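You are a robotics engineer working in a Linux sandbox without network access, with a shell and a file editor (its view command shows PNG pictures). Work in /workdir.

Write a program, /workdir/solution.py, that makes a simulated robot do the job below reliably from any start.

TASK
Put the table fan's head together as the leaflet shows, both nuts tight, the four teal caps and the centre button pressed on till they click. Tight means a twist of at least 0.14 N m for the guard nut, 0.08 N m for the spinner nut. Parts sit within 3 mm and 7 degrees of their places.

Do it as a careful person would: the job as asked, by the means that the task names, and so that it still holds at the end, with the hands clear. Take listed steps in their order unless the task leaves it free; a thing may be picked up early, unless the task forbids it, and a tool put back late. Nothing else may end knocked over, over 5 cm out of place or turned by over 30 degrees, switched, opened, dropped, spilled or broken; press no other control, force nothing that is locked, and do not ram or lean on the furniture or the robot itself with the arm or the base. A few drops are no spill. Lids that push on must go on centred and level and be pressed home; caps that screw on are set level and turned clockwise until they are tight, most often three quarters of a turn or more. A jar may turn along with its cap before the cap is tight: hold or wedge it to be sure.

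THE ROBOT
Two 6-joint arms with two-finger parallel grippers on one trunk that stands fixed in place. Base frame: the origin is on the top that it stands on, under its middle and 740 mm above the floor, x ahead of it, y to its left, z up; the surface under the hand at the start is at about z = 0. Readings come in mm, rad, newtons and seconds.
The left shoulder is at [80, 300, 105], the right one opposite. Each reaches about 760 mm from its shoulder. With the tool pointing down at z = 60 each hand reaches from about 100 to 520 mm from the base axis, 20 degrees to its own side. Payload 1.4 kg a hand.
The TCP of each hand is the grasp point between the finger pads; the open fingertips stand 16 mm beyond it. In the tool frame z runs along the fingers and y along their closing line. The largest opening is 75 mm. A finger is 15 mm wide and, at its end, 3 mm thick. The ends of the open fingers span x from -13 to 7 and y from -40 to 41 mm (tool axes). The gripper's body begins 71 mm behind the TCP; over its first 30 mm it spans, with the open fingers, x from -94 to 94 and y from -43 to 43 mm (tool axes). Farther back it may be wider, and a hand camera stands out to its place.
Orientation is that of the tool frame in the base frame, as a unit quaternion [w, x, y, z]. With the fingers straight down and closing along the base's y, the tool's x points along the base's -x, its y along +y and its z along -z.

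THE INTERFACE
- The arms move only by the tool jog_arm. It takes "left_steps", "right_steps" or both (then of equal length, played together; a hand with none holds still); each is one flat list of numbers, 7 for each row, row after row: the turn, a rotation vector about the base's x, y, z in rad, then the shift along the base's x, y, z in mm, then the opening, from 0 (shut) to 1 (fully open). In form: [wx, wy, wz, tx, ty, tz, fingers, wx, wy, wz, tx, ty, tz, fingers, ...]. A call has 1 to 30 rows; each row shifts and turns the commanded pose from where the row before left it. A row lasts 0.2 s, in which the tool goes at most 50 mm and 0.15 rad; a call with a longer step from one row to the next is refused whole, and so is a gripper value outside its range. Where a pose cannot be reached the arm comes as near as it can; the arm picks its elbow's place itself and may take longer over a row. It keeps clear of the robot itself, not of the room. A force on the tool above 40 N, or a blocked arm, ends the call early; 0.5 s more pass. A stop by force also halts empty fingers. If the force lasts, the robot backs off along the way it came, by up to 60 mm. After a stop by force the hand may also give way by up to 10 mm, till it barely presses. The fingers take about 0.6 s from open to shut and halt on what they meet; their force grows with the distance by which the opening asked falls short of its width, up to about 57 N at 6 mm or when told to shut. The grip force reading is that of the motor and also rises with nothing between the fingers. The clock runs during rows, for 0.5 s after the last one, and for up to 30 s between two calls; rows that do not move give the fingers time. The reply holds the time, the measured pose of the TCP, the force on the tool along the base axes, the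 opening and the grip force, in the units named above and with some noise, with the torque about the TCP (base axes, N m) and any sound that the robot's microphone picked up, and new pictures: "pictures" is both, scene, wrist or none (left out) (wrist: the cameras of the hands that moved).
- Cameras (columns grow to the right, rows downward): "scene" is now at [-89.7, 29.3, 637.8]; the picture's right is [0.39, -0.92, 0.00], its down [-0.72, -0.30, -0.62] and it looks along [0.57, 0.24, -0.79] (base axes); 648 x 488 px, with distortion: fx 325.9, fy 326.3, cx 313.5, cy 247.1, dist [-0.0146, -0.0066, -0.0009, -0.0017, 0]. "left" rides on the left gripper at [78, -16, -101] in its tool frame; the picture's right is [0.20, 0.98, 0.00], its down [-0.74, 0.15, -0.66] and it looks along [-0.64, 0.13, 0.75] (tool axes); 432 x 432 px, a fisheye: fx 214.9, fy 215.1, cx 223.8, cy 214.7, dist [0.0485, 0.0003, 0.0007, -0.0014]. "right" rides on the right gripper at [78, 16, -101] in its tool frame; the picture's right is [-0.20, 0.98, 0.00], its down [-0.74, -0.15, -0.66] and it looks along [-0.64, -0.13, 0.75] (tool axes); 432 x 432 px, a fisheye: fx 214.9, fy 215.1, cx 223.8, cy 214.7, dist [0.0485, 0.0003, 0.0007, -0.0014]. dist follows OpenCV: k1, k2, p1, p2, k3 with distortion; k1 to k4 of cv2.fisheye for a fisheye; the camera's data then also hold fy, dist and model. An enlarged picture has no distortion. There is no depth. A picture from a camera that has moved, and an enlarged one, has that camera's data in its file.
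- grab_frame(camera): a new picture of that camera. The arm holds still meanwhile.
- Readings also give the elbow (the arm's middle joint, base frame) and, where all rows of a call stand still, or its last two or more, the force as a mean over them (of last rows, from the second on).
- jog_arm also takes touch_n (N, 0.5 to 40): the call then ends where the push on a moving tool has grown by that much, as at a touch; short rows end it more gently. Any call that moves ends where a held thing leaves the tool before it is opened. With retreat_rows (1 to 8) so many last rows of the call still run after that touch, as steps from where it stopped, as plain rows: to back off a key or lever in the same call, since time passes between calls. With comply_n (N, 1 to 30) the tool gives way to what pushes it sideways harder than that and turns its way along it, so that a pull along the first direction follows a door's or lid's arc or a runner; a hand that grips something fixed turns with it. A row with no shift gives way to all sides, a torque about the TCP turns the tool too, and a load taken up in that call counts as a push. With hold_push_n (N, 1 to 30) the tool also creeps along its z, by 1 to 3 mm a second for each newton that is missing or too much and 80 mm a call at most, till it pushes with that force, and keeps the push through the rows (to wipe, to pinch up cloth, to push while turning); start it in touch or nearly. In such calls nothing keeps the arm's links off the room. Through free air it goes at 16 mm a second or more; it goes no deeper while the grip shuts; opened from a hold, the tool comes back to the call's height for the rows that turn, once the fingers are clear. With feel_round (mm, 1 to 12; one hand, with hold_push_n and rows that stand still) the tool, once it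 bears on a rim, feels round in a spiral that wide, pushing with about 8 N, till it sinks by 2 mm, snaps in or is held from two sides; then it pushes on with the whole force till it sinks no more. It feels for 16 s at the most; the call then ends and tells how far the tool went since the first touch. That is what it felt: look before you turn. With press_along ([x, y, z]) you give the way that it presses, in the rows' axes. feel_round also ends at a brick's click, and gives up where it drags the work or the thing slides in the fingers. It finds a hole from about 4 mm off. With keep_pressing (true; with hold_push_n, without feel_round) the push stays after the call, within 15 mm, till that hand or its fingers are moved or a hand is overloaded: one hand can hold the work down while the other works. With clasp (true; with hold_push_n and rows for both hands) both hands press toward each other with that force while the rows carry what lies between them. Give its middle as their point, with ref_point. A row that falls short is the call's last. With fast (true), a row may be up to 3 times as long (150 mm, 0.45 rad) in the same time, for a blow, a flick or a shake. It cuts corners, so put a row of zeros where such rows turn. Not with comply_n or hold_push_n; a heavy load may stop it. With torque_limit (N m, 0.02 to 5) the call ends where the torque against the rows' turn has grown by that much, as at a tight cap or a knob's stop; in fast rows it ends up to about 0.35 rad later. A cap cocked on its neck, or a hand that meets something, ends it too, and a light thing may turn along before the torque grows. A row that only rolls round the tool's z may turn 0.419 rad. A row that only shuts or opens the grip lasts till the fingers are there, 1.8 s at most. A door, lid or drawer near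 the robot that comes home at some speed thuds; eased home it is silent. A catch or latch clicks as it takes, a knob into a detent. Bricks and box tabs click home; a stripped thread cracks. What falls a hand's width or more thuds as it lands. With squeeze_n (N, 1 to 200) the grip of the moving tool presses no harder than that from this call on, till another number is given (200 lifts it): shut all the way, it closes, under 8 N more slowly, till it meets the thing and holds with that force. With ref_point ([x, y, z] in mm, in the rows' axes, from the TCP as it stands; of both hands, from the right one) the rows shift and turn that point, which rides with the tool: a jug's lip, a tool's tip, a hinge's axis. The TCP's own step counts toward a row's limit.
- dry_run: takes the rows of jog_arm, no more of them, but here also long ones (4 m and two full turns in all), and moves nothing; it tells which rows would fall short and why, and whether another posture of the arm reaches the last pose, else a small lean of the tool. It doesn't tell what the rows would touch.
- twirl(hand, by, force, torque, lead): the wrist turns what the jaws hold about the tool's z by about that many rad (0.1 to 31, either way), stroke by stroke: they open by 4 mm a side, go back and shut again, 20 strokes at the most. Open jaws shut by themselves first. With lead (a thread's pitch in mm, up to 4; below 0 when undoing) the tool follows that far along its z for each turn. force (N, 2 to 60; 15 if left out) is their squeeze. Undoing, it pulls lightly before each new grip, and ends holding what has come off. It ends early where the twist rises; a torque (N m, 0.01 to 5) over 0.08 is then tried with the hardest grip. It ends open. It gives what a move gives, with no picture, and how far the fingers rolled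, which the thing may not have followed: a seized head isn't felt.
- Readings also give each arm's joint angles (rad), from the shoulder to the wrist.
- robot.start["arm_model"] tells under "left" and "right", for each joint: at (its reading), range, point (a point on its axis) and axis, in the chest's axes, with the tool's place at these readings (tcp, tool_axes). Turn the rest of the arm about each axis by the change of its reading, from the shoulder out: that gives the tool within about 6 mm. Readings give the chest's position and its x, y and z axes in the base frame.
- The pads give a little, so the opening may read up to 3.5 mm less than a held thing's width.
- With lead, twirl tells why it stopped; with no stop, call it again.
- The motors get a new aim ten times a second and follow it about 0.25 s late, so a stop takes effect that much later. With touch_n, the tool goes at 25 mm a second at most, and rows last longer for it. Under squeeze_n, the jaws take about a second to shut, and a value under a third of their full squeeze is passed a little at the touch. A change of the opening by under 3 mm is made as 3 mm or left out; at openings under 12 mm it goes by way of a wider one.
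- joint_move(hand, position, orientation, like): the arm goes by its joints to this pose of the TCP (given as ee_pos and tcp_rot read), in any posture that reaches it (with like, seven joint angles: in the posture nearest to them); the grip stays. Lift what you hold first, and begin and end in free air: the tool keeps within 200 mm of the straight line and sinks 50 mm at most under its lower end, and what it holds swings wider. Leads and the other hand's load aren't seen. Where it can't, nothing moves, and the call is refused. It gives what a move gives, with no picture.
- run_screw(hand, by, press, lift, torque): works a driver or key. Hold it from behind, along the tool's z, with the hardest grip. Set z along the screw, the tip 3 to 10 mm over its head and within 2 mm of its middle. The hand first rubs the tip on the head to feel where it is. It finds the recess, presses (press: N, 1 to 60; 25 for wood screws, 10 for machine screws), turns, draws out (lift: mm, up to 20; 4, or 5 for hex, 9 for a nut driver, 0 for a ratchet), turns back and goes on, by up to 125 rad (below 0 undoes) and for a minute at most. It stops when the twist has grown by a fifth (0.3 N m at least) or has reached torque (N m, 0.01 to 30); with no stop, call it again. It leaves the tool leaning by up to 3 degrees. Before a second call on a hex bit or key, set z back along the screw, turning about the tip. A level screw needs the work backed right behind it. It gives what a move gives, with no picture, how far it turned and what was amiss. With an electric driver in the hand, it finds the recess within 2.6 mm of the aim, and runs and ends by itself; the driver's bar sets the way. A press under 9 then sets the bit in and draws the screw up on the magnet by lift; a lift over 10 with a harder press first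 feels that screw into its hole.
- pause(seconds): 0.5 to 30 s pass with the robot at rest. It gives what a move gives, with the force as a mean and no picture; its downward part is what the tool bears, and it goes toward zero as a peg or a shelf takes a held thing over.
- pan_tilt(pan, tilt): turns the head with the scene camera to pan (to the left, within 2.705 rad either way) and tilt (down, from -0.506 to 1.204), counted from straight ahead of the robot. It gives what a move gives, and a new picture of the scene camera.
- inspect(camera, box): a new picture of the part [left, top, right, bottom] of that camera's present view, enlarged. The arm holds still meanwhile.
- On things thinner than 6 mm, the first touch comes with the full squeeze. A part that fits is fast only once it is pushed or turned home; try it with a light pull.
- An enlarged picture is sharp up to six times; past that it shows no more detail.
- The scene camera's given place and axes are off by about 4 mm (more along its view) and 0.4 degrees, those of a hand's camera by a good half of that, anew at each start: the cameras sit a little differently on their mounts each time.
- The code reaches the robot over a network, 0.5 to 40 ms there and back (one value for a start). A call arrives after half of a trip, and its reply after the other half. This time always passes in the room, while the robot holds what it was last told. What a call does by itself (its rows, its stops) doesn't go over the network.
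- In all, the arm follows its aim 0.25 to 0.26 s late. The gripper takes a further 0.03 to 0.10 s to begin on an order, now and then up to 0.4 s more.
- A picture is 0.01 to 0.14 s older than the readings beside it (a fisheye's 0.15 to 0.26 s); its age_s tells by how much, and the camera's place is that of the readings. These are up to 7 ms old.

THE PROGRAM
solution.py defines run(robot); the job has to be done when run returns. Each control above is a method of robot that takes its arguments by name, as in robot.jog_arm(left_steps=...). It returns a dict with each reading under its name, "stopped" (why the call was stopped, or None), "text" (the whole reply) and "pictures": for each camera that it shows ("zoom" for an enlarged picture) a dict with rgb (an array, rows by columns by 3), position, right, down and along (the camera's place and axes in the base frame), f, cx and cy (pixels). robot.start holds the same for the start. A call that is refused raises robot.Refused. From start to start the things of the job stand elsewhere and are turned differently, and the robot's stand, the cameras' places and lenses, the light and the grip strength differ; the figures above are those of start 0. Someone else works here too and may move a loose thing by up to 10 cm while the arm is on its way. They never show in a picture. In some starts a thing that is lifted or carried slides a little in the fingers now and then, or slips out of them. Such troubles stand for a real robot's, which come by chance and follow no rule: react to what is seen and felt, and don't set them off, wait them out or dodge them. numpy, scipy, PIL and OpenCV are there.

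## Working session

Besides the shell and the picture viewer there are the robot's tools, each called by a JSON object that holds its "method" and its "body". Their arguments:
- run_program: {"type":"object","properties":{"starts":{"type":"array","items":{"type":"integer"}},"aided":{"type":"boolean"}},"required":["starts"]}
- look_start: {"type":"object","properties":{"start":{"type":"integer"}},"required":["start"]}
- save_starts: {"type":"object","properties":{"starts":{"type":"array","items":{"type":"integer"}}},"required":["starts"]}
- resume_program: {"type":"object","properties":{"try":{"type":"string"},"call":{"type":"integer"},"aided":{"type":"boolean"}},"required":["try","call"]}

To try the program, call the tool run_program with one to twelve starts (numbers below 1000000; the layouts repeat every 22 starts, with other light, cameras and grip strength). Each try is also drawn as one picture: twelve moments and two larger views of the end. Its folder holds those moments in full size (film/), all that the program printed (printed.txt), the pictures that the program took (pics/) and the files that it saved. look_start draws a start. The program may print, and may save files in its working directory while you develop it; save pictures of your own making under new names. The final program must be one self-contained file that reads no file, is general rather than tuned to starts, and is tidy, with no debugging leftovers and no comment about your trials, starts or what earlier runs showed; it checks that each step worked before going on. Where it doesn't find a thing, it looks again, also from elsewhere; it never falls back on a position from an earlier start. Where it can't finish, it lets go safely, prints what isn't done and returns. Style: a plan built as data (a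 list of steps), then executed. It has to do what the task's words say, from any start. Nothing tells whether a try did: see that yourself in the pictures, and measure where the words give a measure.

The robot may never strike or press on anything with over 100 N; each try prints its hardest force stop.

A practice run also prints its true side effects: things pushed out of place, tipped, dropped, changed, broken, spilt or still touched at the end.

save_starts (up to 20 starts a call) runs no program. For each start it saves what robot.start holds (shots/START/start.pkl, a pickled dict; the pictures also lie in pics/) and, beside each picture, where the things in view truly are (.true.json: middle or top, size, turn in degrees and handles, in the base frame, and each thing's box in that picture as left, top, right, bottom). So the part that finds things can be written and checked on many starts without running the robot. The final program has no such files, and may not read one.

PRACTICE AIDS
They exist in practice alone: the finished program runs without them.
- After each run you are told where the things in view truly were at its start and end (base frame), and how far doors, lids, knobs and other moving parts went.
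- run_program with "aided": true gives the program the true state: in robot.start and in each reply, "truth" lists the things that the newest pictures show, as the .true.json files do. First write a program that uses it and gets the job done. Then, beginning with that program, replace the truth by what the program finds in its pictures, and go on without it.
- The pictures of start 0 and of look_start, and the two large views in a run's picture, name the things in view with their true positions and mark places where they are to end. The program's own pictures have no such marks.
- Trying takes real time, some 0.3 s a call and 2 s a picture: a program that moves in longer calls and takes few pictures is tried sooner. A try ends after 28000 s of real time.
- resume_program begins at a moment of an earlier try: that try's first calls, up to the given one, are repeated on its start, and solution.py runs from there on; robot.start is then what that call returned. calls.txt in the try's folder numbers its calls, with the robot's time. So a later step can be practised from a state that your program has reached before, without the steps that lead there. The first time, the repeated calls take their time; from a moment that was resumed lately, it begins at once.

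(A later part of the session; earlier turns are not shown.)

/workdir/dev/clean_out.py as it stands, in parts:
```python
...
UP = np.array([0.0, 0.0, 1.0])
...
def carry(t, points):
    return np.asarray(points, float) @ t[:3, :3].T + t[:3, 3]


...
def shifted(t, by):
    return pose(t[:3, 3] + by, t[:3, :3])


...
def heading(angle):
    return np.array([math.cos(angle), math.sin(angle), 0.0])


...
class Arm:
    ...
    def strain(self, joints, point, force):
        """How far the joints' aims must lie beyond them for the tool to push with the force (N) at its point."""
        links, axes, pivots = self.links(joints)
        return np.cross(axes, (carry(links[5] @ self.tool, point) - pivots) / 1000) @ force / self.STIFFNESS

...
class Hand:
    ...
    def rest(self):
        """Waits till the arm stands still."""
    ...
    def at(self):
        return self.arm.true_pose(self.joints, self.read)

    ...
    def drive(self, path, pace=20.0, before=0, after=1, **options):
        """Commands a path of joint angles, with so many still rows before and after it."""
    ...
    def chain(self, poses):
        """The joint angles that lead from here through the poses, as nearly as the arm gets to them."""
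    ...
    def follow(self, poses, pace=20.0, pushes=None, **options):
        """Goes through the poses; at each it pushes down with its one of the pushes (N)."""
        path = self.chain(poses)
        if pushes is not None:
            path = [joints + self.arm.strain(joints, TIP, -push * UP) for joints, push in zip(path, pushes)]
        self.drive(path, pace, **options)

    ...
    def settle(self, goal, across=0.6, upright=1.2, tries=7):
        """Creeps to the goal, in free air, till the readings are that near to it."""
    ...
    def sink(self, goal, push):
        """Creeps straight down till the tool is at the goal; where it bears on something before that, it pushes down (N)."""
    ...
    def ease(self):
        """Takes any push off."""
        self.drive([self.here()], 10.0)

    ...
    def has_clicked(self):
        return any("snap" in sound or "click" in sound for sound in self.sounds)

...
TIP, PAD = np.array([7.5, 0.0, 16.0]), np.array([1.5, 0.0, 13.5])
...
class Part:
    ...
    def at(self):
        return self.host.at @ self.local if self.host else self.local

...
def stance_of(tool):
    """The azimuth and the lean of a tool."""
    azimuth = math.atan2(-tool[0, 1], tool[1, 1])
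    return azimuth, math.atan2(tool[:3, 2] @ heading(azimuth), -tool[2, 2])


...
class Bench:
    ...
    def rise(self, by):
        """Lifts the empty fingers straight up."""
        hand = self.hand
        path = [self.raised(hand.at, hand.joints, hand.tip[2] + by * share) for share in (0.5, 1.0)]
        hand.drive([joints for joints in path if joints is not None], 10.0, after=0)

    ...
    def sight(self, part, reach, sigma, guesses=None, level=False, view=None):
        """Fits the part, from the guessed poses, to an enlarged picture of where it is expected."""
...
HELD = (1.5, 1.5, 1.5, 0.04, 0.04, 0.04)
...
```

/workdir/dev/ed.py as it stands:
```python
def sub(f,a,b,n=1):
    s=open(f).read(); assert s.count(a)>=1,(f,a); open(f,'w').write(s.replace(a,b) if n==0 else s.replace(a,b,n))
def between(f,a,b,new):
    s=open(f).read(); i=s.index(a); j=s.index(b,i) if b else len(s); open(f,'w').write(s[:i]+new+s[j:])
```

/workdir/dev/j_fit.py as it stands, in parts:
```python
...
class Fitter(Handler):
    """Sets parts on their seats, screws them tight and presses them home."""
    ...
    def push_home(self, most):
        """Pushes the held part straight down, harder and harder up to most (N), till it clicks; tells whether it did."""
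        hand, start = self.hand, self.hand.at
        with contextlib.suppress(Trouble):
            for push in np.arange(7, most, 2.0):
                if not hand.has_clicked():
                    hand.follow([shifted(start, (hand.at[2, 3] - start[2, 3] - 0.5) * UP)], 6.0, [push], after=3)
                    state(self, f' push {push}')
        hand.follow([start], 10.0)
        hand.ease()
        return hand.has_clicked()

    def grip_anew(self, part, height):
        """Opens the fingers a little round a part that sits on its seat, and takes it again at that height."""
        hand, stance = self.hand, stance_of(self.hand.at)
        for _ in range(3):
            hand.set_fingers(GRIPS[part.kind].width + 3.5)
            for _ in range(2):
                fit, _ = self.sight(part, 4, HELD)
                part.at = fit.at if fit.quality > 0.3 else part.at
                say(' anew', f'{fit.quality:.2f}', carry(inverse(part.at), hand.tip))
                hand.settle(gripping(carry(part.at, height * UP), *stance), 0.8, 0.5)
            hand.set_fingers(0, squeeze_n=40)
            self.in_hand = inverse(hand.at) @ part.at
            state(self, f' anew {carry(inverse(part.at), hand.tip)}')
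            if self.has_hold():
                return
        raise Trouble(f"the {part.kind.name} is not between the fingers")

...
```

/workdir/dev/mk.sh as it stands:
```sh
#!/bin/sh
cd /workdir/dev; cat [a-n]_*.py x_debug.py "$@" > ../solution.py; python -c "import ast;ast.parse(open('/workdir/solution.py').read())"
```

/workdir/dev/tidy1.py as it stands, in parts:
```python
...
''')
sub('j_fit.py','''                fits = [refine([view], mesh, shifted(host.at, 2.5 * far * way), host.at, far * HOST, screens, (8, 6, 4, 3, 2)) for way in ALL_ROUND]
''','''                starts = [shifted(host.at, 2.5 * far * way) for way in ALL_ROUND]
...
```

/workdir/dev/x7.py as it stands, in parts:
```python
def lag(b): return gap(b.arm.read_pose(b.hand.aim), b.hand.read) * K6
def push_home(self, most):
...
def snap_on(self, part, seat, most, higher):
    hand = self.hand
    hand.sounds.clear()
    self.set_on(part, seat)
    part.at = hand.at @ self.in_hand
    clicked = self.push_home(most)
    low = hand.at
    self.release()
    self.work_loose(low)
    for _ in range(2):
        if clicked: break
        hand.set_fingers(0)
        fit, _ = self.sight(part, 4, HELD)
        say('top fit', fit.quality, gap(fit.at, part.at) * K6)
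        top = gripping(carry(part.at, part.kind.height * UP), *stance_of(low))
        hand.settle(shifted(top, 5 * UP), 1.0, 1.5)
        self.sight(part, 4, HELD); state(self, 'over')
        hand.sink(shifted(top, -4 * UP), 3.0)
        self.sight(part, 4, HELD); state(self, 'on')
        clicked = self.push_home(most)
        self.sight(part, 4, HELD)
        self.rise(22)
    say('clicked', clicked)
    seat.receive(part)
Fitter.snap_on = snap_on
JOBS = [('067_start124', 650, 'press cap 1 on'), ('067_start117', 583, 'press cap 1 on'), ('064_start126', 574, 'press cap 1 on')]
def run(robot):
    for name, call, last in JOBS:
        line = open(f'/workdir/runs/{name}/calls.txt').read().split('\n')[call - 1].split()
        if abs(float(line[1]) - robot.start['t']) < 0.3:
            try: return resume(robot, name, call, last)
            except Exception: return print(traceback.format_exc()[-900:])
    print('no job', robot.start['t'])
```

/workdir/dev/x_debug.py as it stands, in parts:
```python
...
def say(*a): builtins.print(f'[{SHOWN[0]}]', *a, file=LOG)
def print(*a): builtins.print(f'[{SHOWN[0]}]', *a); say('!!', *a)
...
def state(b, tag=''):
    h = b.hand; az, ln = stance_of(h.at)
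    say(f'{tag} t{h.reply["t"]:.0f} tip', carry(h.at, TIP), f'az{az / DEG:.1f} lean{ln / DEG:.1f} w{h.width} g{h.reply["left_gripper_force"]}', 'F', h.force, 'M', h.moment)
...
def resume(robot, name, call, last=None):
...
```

```bash
cd /workdir/dev; python - <<'E'
s=open('x7.py').read()
s=s.replace("clicked = self.push_home(most)\n    low","clicked = self.push_home(7.5)\n    low")
s=s.replace("""        self.sight(part, 4, HELD)
        self.rise(22)
""","""        self.sight(part, 4, HELD)
        for mode in ('steps', 'ramp', 'hold', 'hold2', 'along'):
            say('MODE', mode)
            hand.sink(shifted(top, -4 * UP), 3.0); start = hand.at
            try:
                if mode == 'steps':
                    for push in np.arange(7, 20, 2.0):
                        hand.follow([shifted(start, (hand.at[2, 3] - start[2, 3] - 0.5) * UP)], 6.0, [push], after=3); state(self, f' {push} lag {lag(self)}')
                if mode == 'ramp':
                    hand.follow([start], 6.0, [5], after=1)
                    hand.follow([shifted(start, -7 * UP)], 12.0, [16], after=0); state(self, f' lag {lag(self)}')
                if mode in ('hold', 'hold2'):
                    hand.follow([shifted(start, -2 * UP)], 6.0, [9], after=1); state(self, f' lag {lag(self)}')
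                    hand.drive([], after=12, hold_push_n=15, **(dict(press_along=[0, 0, -1]) if mode == 'hold' else {})); state(self, 'held')
                    hand.rest(); state(self, 'rest')
                if mode == 'along':
                    for push in np.arange(7, 20, 2.0):
                        j = hand.chain([shifted(start, (hand.at[2, 3] - start[2, 3] - 0.5) * UP)])[0]
                        hand.drive([j + self.arm.strain(j, TIP, push * (0.25 * heading(stance_of(start)[0]) - UP))], 6.0, after=3); state(self, f' {push} lag {lag(self)}')
            except Trouble as t: say('trouble', t); state(self)
            hand.follow([start], 10.0); hand.ease(); state(self, 'eased')
            hand.settle(shifted(top, 5 * UP), 1.0, 1.5)
        self.rise(22)
""")
open('x7.py','w').write(s)
E
sh mk.sh x7.py
```

```text
(no output)
```

{"method": "resume_program", "body": {"try": "067_start124", "call": 650}}

```text
start 124: the program ran to its end; ended at 1369 s after 232 calls; force stops 0; side effects: none; picture: runs/070_start124/film.png
truly, at the start (base frame, mm): rear guard middle [775.0, 83.0, 35.0], turned 180.0 degrees; shaft spacer middle [535.0, 260.0, 24.0], turned -180.0 degrees; fan propeller middle [642.0, 231.0, 21.0], turned 180.0 degrees; front guard middle [289.0, 111.0, 32.0], turned -168.0 degrees; guard nut middle [519.0, 205.0, 17.0], turned -178.0 degrees; spinner nut middle [423.0, 133.0, 20.0], turned 27.0 degrees; guard cap middle [385.0, 253.0, 18.0], turned -20.0 degrees; guard cap middle [435.0, 175.0, 18.0], turned -64.0 degrees; guard cap middle [305.0, 237.0, 18.0], turned 3.0 degrees; guard cap middle [434.0, 224.0, 18.0], turned 157.0 degrees; centre button middle [161.0, 91.0, 18.0], turned -2.0 degrees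; fan job board middle [510.0, 145.0, 21.0], turned 180.0 degrees; fan housing middle [510.0, 100.0, 69.0], turned 180.0 degrees; fan head leaflet middle [583.0, -147.0, 133.0], turned -177.0 degrees
truly, at the end (base frame, mm): rear guard middle [510.0, 100.0, 97.0], turned -179.0 degrees; fan propeller middle [508.0, 105.0, 108.0], turned 167.0 degrees; front guard middle [509.0, 100.0, 128.0], turned -179.0 degrees; guard nut middle [510.0, 100.0, 82.0], turned 88.0 degrees; spinner nut middle [510.0, 100.0, 127.0], turned 119.0 degrees; guard cap middle [576.0, 37.0, 117.0], turned 39.0 degrees; guard cap middle [434.0, 224.0, 18.0], turned 157.0 degrees; centre button middle [161.0, 91.0, 18.0], turned -2.0 degrees; fan housing middle [510.0, 100.0, 69.0], turned -180.0 degrees; fan head leaflet middle [583.0, -147.0, 133.0], turned -177.0 degrees; fan job board middle [510.0, 145.0, 21.0], turned -180.0 degrees
[23] []
```

```bash
cd /workdir/runs; grep -A160 " over " 070_start124/log.txt | grep -v "will lag\|>> ..stops so far: [0-9]*'\]" | cut -c1-230
```

```text
[15]  over [-0.90 -0.53 6.58] yaw 23.8 t1070 tip [588.70 44.58 125.64] az11.4 lean47.9 w13.8 g25.6 F [1.00 -0.80 0.20] M [0.05 0.01 -0.01]
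[15]  push 7.0 lag [-22.16 8.30 -48.13 3.73 8.98 -0.81] t1077 tip [588.20 44.31 118.42] az10.9 lean48.4 w13.8 g25.1 F [0.62 0.02 6.55] M [0.02 -0.03 0.00]
[15]  open t1081 tip [588.83 43.60 125.70] az11.2 lean48.9 w20.8 g0.1 F [0.33 -0.20 0.05] M [0.00 -0.03 -0.02]
[16] top fit 0.8961038961038961 [-0.33 -0.32 -4.99 0.74 0.22 -0.15]
[17] over t1088 tip [589.41 44.39 134.22] az11.3 lean48.7 w0.0 g0.0 F [-0.50 0.20 -0.60] M [0.01 -0.01 -0.05]
[18] on t1093 tip [590.22 43.67 125.49] az11.2 lean48.7 w0.0 g0.0 F [1.30 -0.30 0.20] M [0.00 -0.02 -0.02]
[18]  push 7.0 lag [-23.32 6.17 -46.72 3.43 9.29 -1.34] t1096 tip [591.18 44.91 122.20] az11.4 lean48.8 w0.0 g0.1 F [-0.39 0.44 6.47] M [-0.02 -0.06 -0.02]
[18]  push 8.0 lag [-29.34 9.66 -55.81 4.39 11.43 -1.53] t1098 tip [593.34 42.90 121.54] az11.5 lean49.5 w0.0 g0.1 F [1.59 -0.64 8.94] M [0.05 -0.08 -0.04]
[18]  push 9.0 lag [-32.73 9.88 -62.68 4.81 12.60 -1.69] t1099 tip [592.96 44.11 121.07] az11.5 lean49.4 w0.0 g0.0 F [-0.06 0.59 8.72] M [-0.02 -0.11 0.02]
[18]  push 10.0 lag [-37.89 11.94 -68.44 5.52 14.11 -2.10] t1101 tip [594.24 43.51 120.02] az11.8 lean49.5 w0.0 g0.1 F [0.85 -0.18 9.81] M [0.06 -0.12 0.00]
[18]    >> ['stops so far: 1', 'stopped in row 5 (left hand): the arm was blocked (hand on something outside); the commanded pose is now the m']
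[18] trouble the arm was stopped: stopped in row 5 (left hand): the arm was blocked (hand on something outside)
[19] MODE steps
[19]  7.0 lag [-21.99 8.35 -46.58 3.91 9.30 -0.89] t1110 tip [589.28 42.06 121.68] az10.8 lean49.2 w0.0 g0.1 F [0.83 -0.50 8.08] M [0.04 -0.07 -0.01]
[19]  9.0 lag [-31.76 12.80 -62.65 5.61 12.45 -1.32] t1112 tip [591.22 40.58 120.39] az10.8 lean49.6 w0.0 g0.0 F [-0.14 0.37 9.57] M [0.06 -0.09 0.00]
[19]    >> ['stops so far: 2', 'stopped in row 6 (left hand): the arm was blocked (hand on something outside); the commanded pose is now the m']
[19] trouble the arm was stopped: stopped in row 6 (left hand): the arm was blocked (hand on something outside)
[19]  t1114 tip [600.10 37.82 127.12] az11.6 lean52.1 w0.0 g0.0 F [1.27 -0.59 11.69] M [0.03 -0.07 0.04]
[19] eased t1116 tip [584.89 43.61 125.28] az10.2 lean48.1 w0.0 g0.1 F [0.70 -0.50 2.20] M [-0.01 0.03 -0.01]
[19] MODE ramp
[19]    >> ['heard: snap', 'stops so far: 3', 'stopped in row 8 (left hand): the arm was blocked (hand on something outside); the commanded pose is now the m']
[19] trouble the arm was stopped: stopped in row 8 (left hand): the arm was blocked (hand on something outside)
[19]  t1134 tip [603.11 39.02 125.52] az11.9 lean51.6 w0.0 g0.0 F [-0.60 0.00 -0.50] M [-0.06 -0.07 0.02]
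[19] eased t1136 tip [583.97 46.49 124.43] az10.3 lean46.7 w0.0 g0.0 F [1.50 -1.30 3.40] M [-0.03 -0.01 0.07]
[19] MODE hold
[19]  lag [-29.03 10.17 -59.81 4.59 11.47 -1.50] t1153 tip [587.97 43.56 120.28] az11.2 lean48.5 w0.0 g0.1 F [0.70 0.10 7.80] M [0.01 -0.08 0.01]
[19] held t1156 tip [592.15 32.61 95.60] az9.9 lean48.8 w0.0 g0.0 F [1.72 -1.46 9.92] M [0.16 0.39 0.06]
[19] rest t1157 tip [592.03 32.74 95.38] az10.1 lean48.7 w0.0 g0.0 F [2.18 -1.54 9.78] M [0.11 0.41 0.00]
[19] eased t1160 tip [603.93 26.73 94.73] az10.6 lean53.0 w0.0 g0.0 F [1.70 -1.00 3.40] M [0.10 0.16 0.06]
[19] MODE hold2
[19]  lag [-28.42 9.57 -60.70 4.74 11.19 -0.88] t1183 tip [587.80 43.81 119.96] az10.5 lean48.1 w0.0 g0.1 F [-0.70 -0.30 8.40] M [0.02 -0.10 0.02]
[19] held t1186 tip [611.70 43.51 110.25] az10.3 lean50.4 w0.0 g0.0 F [-1.33 0.11 9.87] M [0.05 0.00 0.01]
[19] rest t1187 tip [611.72 43.51 110.06] az10.3 lean50.4 w0.0 g0.0 F [-1.20 -0.31 10.85] M [0.03 0.04 0.02]
[19] eased t1191 tip [636.92 49.16 95.84] az10.9 lean52.3 w0.0 g0.1 F [0.20 0.20 0.20] M [-0.02 0.00 0.00]
[19] MODE along
[19]  7.0 lag [-18.67 7.70 -41.92 3.17 7.85 -0.71] t1207 tip [593.31 46.35 122.51] az11.7 lean49.4 w0.0 g0.1 F [0.30 -0.29 6.33] M [-0.02 -0.04 -0.02]
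[19]  9.0 lag [-25.63 11.68 -55.75 4.58 10.69 -0.87] t1209 tip [595.44 45.87 120.27] az11.9 lean50.1 w0.0 g0.0 F [0.67 -0.26 7.89] M [0.02 -0.08 0.01]
[19]  11.0 lag [-33.86 13.49 -68.02 5.64 13.56 -1.14] t1210 tip [598.55 47.75 118.40] az12.1 lean50.8 w0.0 g0.2 F [0.37 -0.29 9.91] M [0.01 -0.11 0.01]
[19]  13.0 lag [-39.62 16.88 -80.21 6.37 15.53 -1.32] t1212 tip [598.86 48.21 116.87] az12.3 lean50.7 w0.0 g0.0 F [-1.20 0.63 11.47] M [0.00 -0.09 -0.01]
[19]    >> ['stops so far: 4', 'stopped in row 6 (left hand): the arm was blocked (hand on something outside); the commanded pose is now the m']
[19] trouble the arm was stopped: stopped in row 6 (left hand): the arm was blocked (hand on something outside)
[19]  t1214 tip [606.12 47.18 124.52] az13.4 lean53.3 w0.0 g0.1 F [-0.26 -0.22 13.66] M [-0.02 0.01 0.03]
[19] eased t1216 tip [583.32 48.32 124.15] az10.2 lean47.0 w0.0 g0.2 F [0.70 0.30 1.60] M [0.01 0.01 0.00]
[20] top fit 0.294478527607362 [-0.91 0.40 -4.12 2.07 -1.94 -0.01]
[21] over t1235 tip [588.79 43.12 135.71] az11.2 lean48.9 w0.0 g0.0 F [-0.10 -0.20 0.20] M [0.02 0.01 0.00]
[22] on t1239 tip [590.28 44.90 125.48] az11.2 lean48.3 w0.0 g0.0 F [1.20 -0.80 0.50] M [-0.02 0.00 0.04]
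[23] MODE steps
[23]  7.0 lag [-22.64 4.34 -47.09 3.32 8.94 -1.29] t1247 tip [590.66 47.98 121.27] az11.8 lean48.6 w0.0 g0.0 F [-0.87 0.66 6.38] M [-0.02 -0.08 -0.02]
[23]  9.0 lag [-32.01 7.80 -62.15 4.32 11.96 -1.53] t1249 tip [592.37 47.42 120.17] az11.8 lean48.9 w0.0 g0.1 F [-0.33 0.44 8.40] M [0.02 -0.10 0.02]
[23]  11.0 lag [-40.59 11.11 -74.50 5.57 14.91 -1.80] t1250 tip [593.09 47.13 118.73] az11.8 lean49.2 w0.0 g0.1 F [0.80 -0.38 11.02] M [0.01 -0.11 0.00]
[23]    >> ['stops so far: 5', 'stopped in row 6 (left hand): the arm was blocked (hand on something outside); the commanded pose is now the m']
[23] trouble the arm was stopped: stopped in row 6 (left hand): the arm was blocked (hand on something outside)
[23]  t1253 tip [602.66 44.61 127.70] az12.6 lean52.4 w0.0 g0.0 F [1.09 -0.51 13.11] M [-0.03 -0.04 0.00]
[23] eased t1255 tip [584.79 48.07 124.30] az10.7 lean47.5 w0.0 g0.0 F [0.70 -0.50 1.20] M [0.00 -0.02 0.00]
[23] MODE ramp
[23]    >> ['stops so far: 6', 'stopped in row 8 (left hand): the arm was blocked (hand on something outside); the commanded pose is now the m']
[23] trouble the arm was stopped: stopped in row 8 (left hand): the arm was blocked (hand on something outside)
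[23]  t1279 tip [602.82 37.76 127.42] az12.4 lean52.0 w0.0 g0.0 F [0.50 0.30 -1.00] M [-0.03 -0.02 0.02]
[23] eased t1281 tip [581.48 43.85 121.36] az9.7 lean46.5 w0.0 g0.2 F [1.20 -1.00 2.00] M [0.00 0.00 0.04]
[23] MODE hold
[23]  lag [-22.75 9.07 -54.87 4.22 10.11 -0.97] t1296 tip [581.05 43.50 116.06] az10.4 lean47.1 w0.0 g0.1 F [-0.40 -0.40 9.30] M [0.03 0.01 0.04]
[23] held t1299 tip [583.65 42.35 115.00] az10.3 lean48.5 w0.0 g0.1 F [-1.24 -0.71 12.08] M [0.07 0.08 0.04]
[23] rest t1300 tip [583.79 42.26 115.03] az10.3 lean48.7 w0.0 g0.1 F [-1.55 -0.49 10.74] M [0.03 0.03 0.05]
[23] eased t1303 tip [586.08 43.70 118.01] az10.5 lean51.3 w0.0 g0.0 F [-0.80 -0.70 5.50] M [0.02 0.04 0.03]
[23] MODE hold2
[23]  lag [-23.90 9.66 -54.80 4.45 10.05 -0.57] t1321 tip [582.67 44.37 115.94] az10.1 lean47.1 w0.0 g0.0 F [-0.90 0.80 8.40] M [0.07 0.04 0.01]
[23] held t1324 tip [584.90 44.36 114.42] az9.2 lean47.1 w0.0 g0.1 F [-5.41 0.25 11.50] M [0.00 -0.07 0.09]
[23] rest t1325 tip [585.02 44.42 114.33] az9.1 lean47.1 w0.0 g0.1 F [-6.35 -0.03 12.72] M [-0.01 -0.06 0.05]
[23] eased t1328 tip [586.36 44.34 116.76] az7.8 lean47.4 w0.0 g0.0 F [-5.80 0.50 6.90] M [-0.01 0.00 0.05]
[23] MODE along
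[23]  7.0 lag [-18.00 7.26 -43.46 3.10 8.10 -0.70] t1348 tip [594.69 47.55 121.95] az11.9 lean49.7 w0.0 g0.0 F [0.91 -0.47 6.32] M [0.01 -0.05 -0.02]
[23]  9.0 lag [-27.02 9.23 -56.33 4.08 10.71 -1.02] t1350 tip [599.00 49.09 120.19] az12.3 lean50.2 w0.0 g0.0 F [-0.33 0.21 7.93] M [0.04 -0.07 0.03]
[23]  11.0 lag [-33.77 12.47 -68.35 5.05 12.91 -1.23] t1352 tip [600.70 49.38 118.30] az12.5 lean50.3 w0.0 g0.6 F [-0.44 0.17 8.54] M [0.02 -0.09 -0.02]
[23]  13.0 lag [-39.20 16.02 -80.72 5.96 15.15 -1.33] t1354 tip [600.67 49.63 117.05] az12.6 lean50.4 w0.0 g0.6 F [-0.66 0.20 10.86] M [-0.04 -0.05 0.02]
[23]    >> ['stops so far: 7', 'stopped in row 6 (left hand): the arm was blocked (hand on something outside); the commanded pose is now the m']
[23] trouble the arm was stopped: stopped in row 6 (left hand): the arm was blocked (hand on something outside)
[23]  t1356 tip [606.69 49.19 123.82] az13.6 lean52.6 w0.0 g0.0 F [-0.98 -0.13 12.91] M [-0.01 -0.02 0.03]
[23] eased t1358 tip [592.44 49.20 123.97] az11.1 lean48.8 w0.0 g0.1 F [-0.10 0.10 0.90] M [-0.01 -0.03 0.01]
[23] clicked True
[23] !! []
```

```bash
cd /workdir/dev; python - <<'E'
from ed import *
between('j_fit.py','''        hand, start = self.hand, self.hand.at
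        with contextlib''','''        hand.follow([start], 10.0)''','''        hand, start, depth = self.hand, self.hand.at, 0.0
        for push in np.arange(7, most, 2.0):
            depth = max(depth, start[2, 3] - hand.at[2, 3])
            if not hand.has_clicked():
                with contextlib.suppress(Trouble):
                    hand.follow([shifted(start, -(depth + 0.5) * UP)], 6.0, [push], after=3)
                state(self, f' push {push}')
''')
sub('j_fit.py','''and takes it again at that height."""
        hand, stance = self.hand, stance_of(self.hand.at)
        for _ in range(3):''','''and takes it again at that height, or else lower."""
        hand, stance = self.hand, stance_of(self.hand.at)
        for lower in range(5):''')
sub('j_fit.py','carry(part.at, height * UP), *stance)','carry(part.at, (height - lower) * UP), *stance)')
sub('j_fit.py','"""Opens the fingers a little round a part that sits on its seat, and takes it again at that height, or else lower."""','"""Opens the fingers a little round a part on its seat, and takes it again at that height, or else lower."""')
E
sed -n '/def push_home/,/def snap_on/p' j_fit.py
cat > x6.py <<'E'

JOBS = [('067_start124', 650, 'press cap 1 on')]
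_push = Fitter.push_home
def push_home(self, most):
    r = _push(self, most); say('pushed', r)
    if not hasattr(self, 'again'):
        self.again = 1; self.hand.sounds.clear(); _push(self, most); self.hand.sounds += ['snap'] * r
    return r
Fitter.push_home = push_home
def run(robot):
    for name, call, last in JOBS:
        line = open(f'/workdir/runs/{name}/calls.txt').read().split('\n')[call - 1].split()
        if abs(float(line[1]) - robot.start['t']) < 0.3:
            try: return resume(robot, name, call, last)
            except Exception: return print(traceback.format_exc()[-900:])
    print('no job', robot.start['t'])
E
sh mk.sh x6.py
```

```text
    def push_home(self, most):
        """Pushes the held part straight down, harder and harder up to most (N), till it clicks; tells whether it did."""
        hand, start, depth = self.hand, self.hand.at, 0.0
        for push in np.arange(7, most, 2.0):
            depth = max(depth, start[2, 3] - hand.at[2, 3])
            if not hand.has_clicked():
                with contextlib.suppress(Trouble):
                    hand.follow([shifted(start, -(depth + 0.5) * UP)], 6.0, [push], after=3)
                state(self, f' push {push}')
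        hand.follow([start], 10.0)
        hand.ease()
        return hand.has_clicked()

    def grip_anew(self, part, height):
        """Opens the fingers a little round a part on its seat, and takes it again at that height, or else lower."""
        hand, stance = self.hand, stance_of(self.hand.at)
        for lower in range(5):
            hand.set_fingers(GRIPS[part.kind].width + 3.5)
            for _ in range(2):
                fit, _ = self.sight(part, 4, HELD)
                part.at = fit.at if fit.quality > 0.3 else part.at
                say(' anew', f'{fit.quality:.2f}', carry(inverse(part.at), hand.tip))
                hand.settle(gripping(carry(part.at, (height - lower) * UP), *stance), 0.8, 0.5)
            hand.set_fingers(0, squeeze_n=40)
            self.in_hand = inverse(hand.at) @ part.at
            state(self, f' anew {carry(inverse(part.at), hand.tip)}')
            if self.has_hold():
                return
        raise Trouble(f"the {part.kind.name} is not between the fingers")

    def snap_on(self, part, seat, most, higher_grips):
```

{"method": "resume_program", "body": {"try": "067_start124", "call": 650}}

```text
start 124: the program ran to its end; ended at 1110 s after 76 calls; force stops 0; side effects: none; picture: runs/071_start124/film.png
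truly, at the start (base frame, mm): rear guard middle [775.0, 83.0, 35.0], turned 180.0 degrees; shaft spacer middle [535.0, 260.0, 24.0], turned -180.0 degrees; fan propeller middle [642.0, 231.0, 21.0], turned 180.0 degrees; front guard middle [289.0, 111.0, 32.0], turned -168.0 degrees; guard nut middle [519.0, 205.0, 17.0], turned -178.0 degrees; spinner nut middle [423.0, 133.0, 20.0], turned 27.0 degrees; guard cap middle [385.0, 253.0, 18.0], turned -20.0 degrees; guard cap middle [435.0, 175.0, 18.0], turned -64.0 degrees; guard cap middle [305.0, 237.0, 18.0], turned 3.0 degrees; guard cap middle [434.0, 224.0, 18.0], turned 157.0 degrees; centre button middle [161.0, 91.0, 18.0], turned -2.0 degrees; fan job board middle [510.0, 145.0, 21.0], turned 180.0 degrees; fan housing middle [510.0, 100.0, 69.0], turned 180.0 degrees; fan head leaflet middle [583.0, -147.0, 133.0], turned -177.0 degrees
truly, at the end (base frame, mm): rear guard middle [510.0, 99.0, 97.0], turned -179.0 degrees; shaft spacer middle [510.0, 99.0, 93.0], turned 164.0 degrees; fan propeller middle [508.0, 104.0, 108.0], turned 164.0 degrees; front guard middle [509.0, 100.0, 128.0], turned -179.0 degrees; guard nut middle [510.0, 99.0, 82.0], turned 88.0 degrees; spinner nut middle [510.0, 99.0, 127.0], turned 119.0 degrees; guard cap middle [575.0, 36.0, 117.0], turned 25.0 degrees; centre button middle [161.0, 91.0, 18.0], turned -2.0 degrees; fan housing middle [510.0, 99.0, 69.0], turned -180.0 degrees; fan head leaflet middle [583.0, -147.0, 133.0], turned -177.0 degrees; fan job board middle [510.0, 145.0, 21.0], turned 180.0 degrees
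[15] []
```

```bash
cd /workdir/runs; grep -A160 " over " 071_start124/log.txt | grep -v "will lag\|>> ..stops so far: [0-9]*'\]" | cut -c1-170
```

```text
[15]  over [-0.90 -0.79 1.33] yaw 22.6 t1076 tip [589.18 43.63 120.30] az11.4 lean47.9 w14.1 g25.2 F [0.95 -0.73 1.95] M [0.00 -0.02 0.00]
[15]  push 7.0 t1080 tip [589.50 42.75 117.56] az11.6 lean47.6 w14.1 g26.3 F [-1.35 0.88 6.32] M [0.04 -0.10 0.02]
[15]  push 9.0 t1082 tip [589.66 42.76 116.57] az11.6 lean48.0 w14.1 g25.6 F [0.29 -0.16 9.41] M [0.05 -0.07 0.03]
[15]  push 11.0 t1084 tip [589.76 43.60 115.43] az11.7 lean48.1 w14.1 g25.5 F [-0.48 0.23 11.22] M [0.05 -0.09 0.01]
[15]    >> ['heard: snap', 'stops so far: 1', 'stopped in row 6 (left hand): the arm was blocked (hand on something outside); the commanded pose is now the m']
[15]  push 13.0 t1086 tip [592.79 46.26 118.95] az12.6 lean49.7 w14.1 g25.3 F [0.14 -0.33 13.39] M [0.00 -0.05 0.03]
[15] pushed True
[15]  push 7.0 t1091 tip [591.12 44.06 116.53] az11.1 lean47.5 w13.8 g25.3 F [0.31 -0.26 8.23] M [0.08 -0.07 0.00]
[15]  push 9.0 t1093 tip [591.38 45.33 115.51] az11.0 lean47.6 w13.8 g26.3 F [-0.65 0.23 9.62] M [0.10 -0.15 0.02]
[15]  push 11.0 t1095 tip [590.88 45.36 114.31] az11.0 lean47.6 w13.8 g25.9 F [-0.04 0.13 12.56] M [0.15 -0.01 0.02]
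[15]  push 13.0 t1096 tip [590.85 45.44 113.21] az10.9 lean47.6 w13.8 g25.2 F [-0.29 -0.09 14.81] M [0.17 -0.09 0.06]
[15]    >> ['stops so far: 2', 'stopped in row 6 (left hand): the arm was blocked (hand on something outside); the commanded pose is now the m']
[15]  push 15.0 t1098 tip [594.60 46.55 118.26] az11.5 lean49.2 w14.1 g26.0 F [-0.37 -0.31 16.73] M [-0.06 -0.05 0.05]
[15]    >> ['stops so far: 3', 'stopped in row 27 (left hand): the arm was blocked (hand on something outside); the commanded pose is now the ']
[15]  push 17.0 t1105 tip [594.95 46.34 117.61] az11.5 lean49.6 w14.1 g25.6 F [-0.12 -0.58 19.03] M [-0.10 -0.03 0.05]
[15]  open t1108 tip [592.60 43.87 119.10] az11.1 lean48.5 w20.8 g0.0 F [0.73 -0.78 1.31] M [0.01 0.01 0.08]
[15]  loose 4 True t1110 tip [588.98 45.73 135.83] az14.9 lean51.8 w20.8 g0.0 F [0.80 -1.70 0.50] M [0.00 -0.04 -0.01]
[15] !! []
```

```bash
cd /workdir/dev; sh mk.sh
```

```text
(no output)
```

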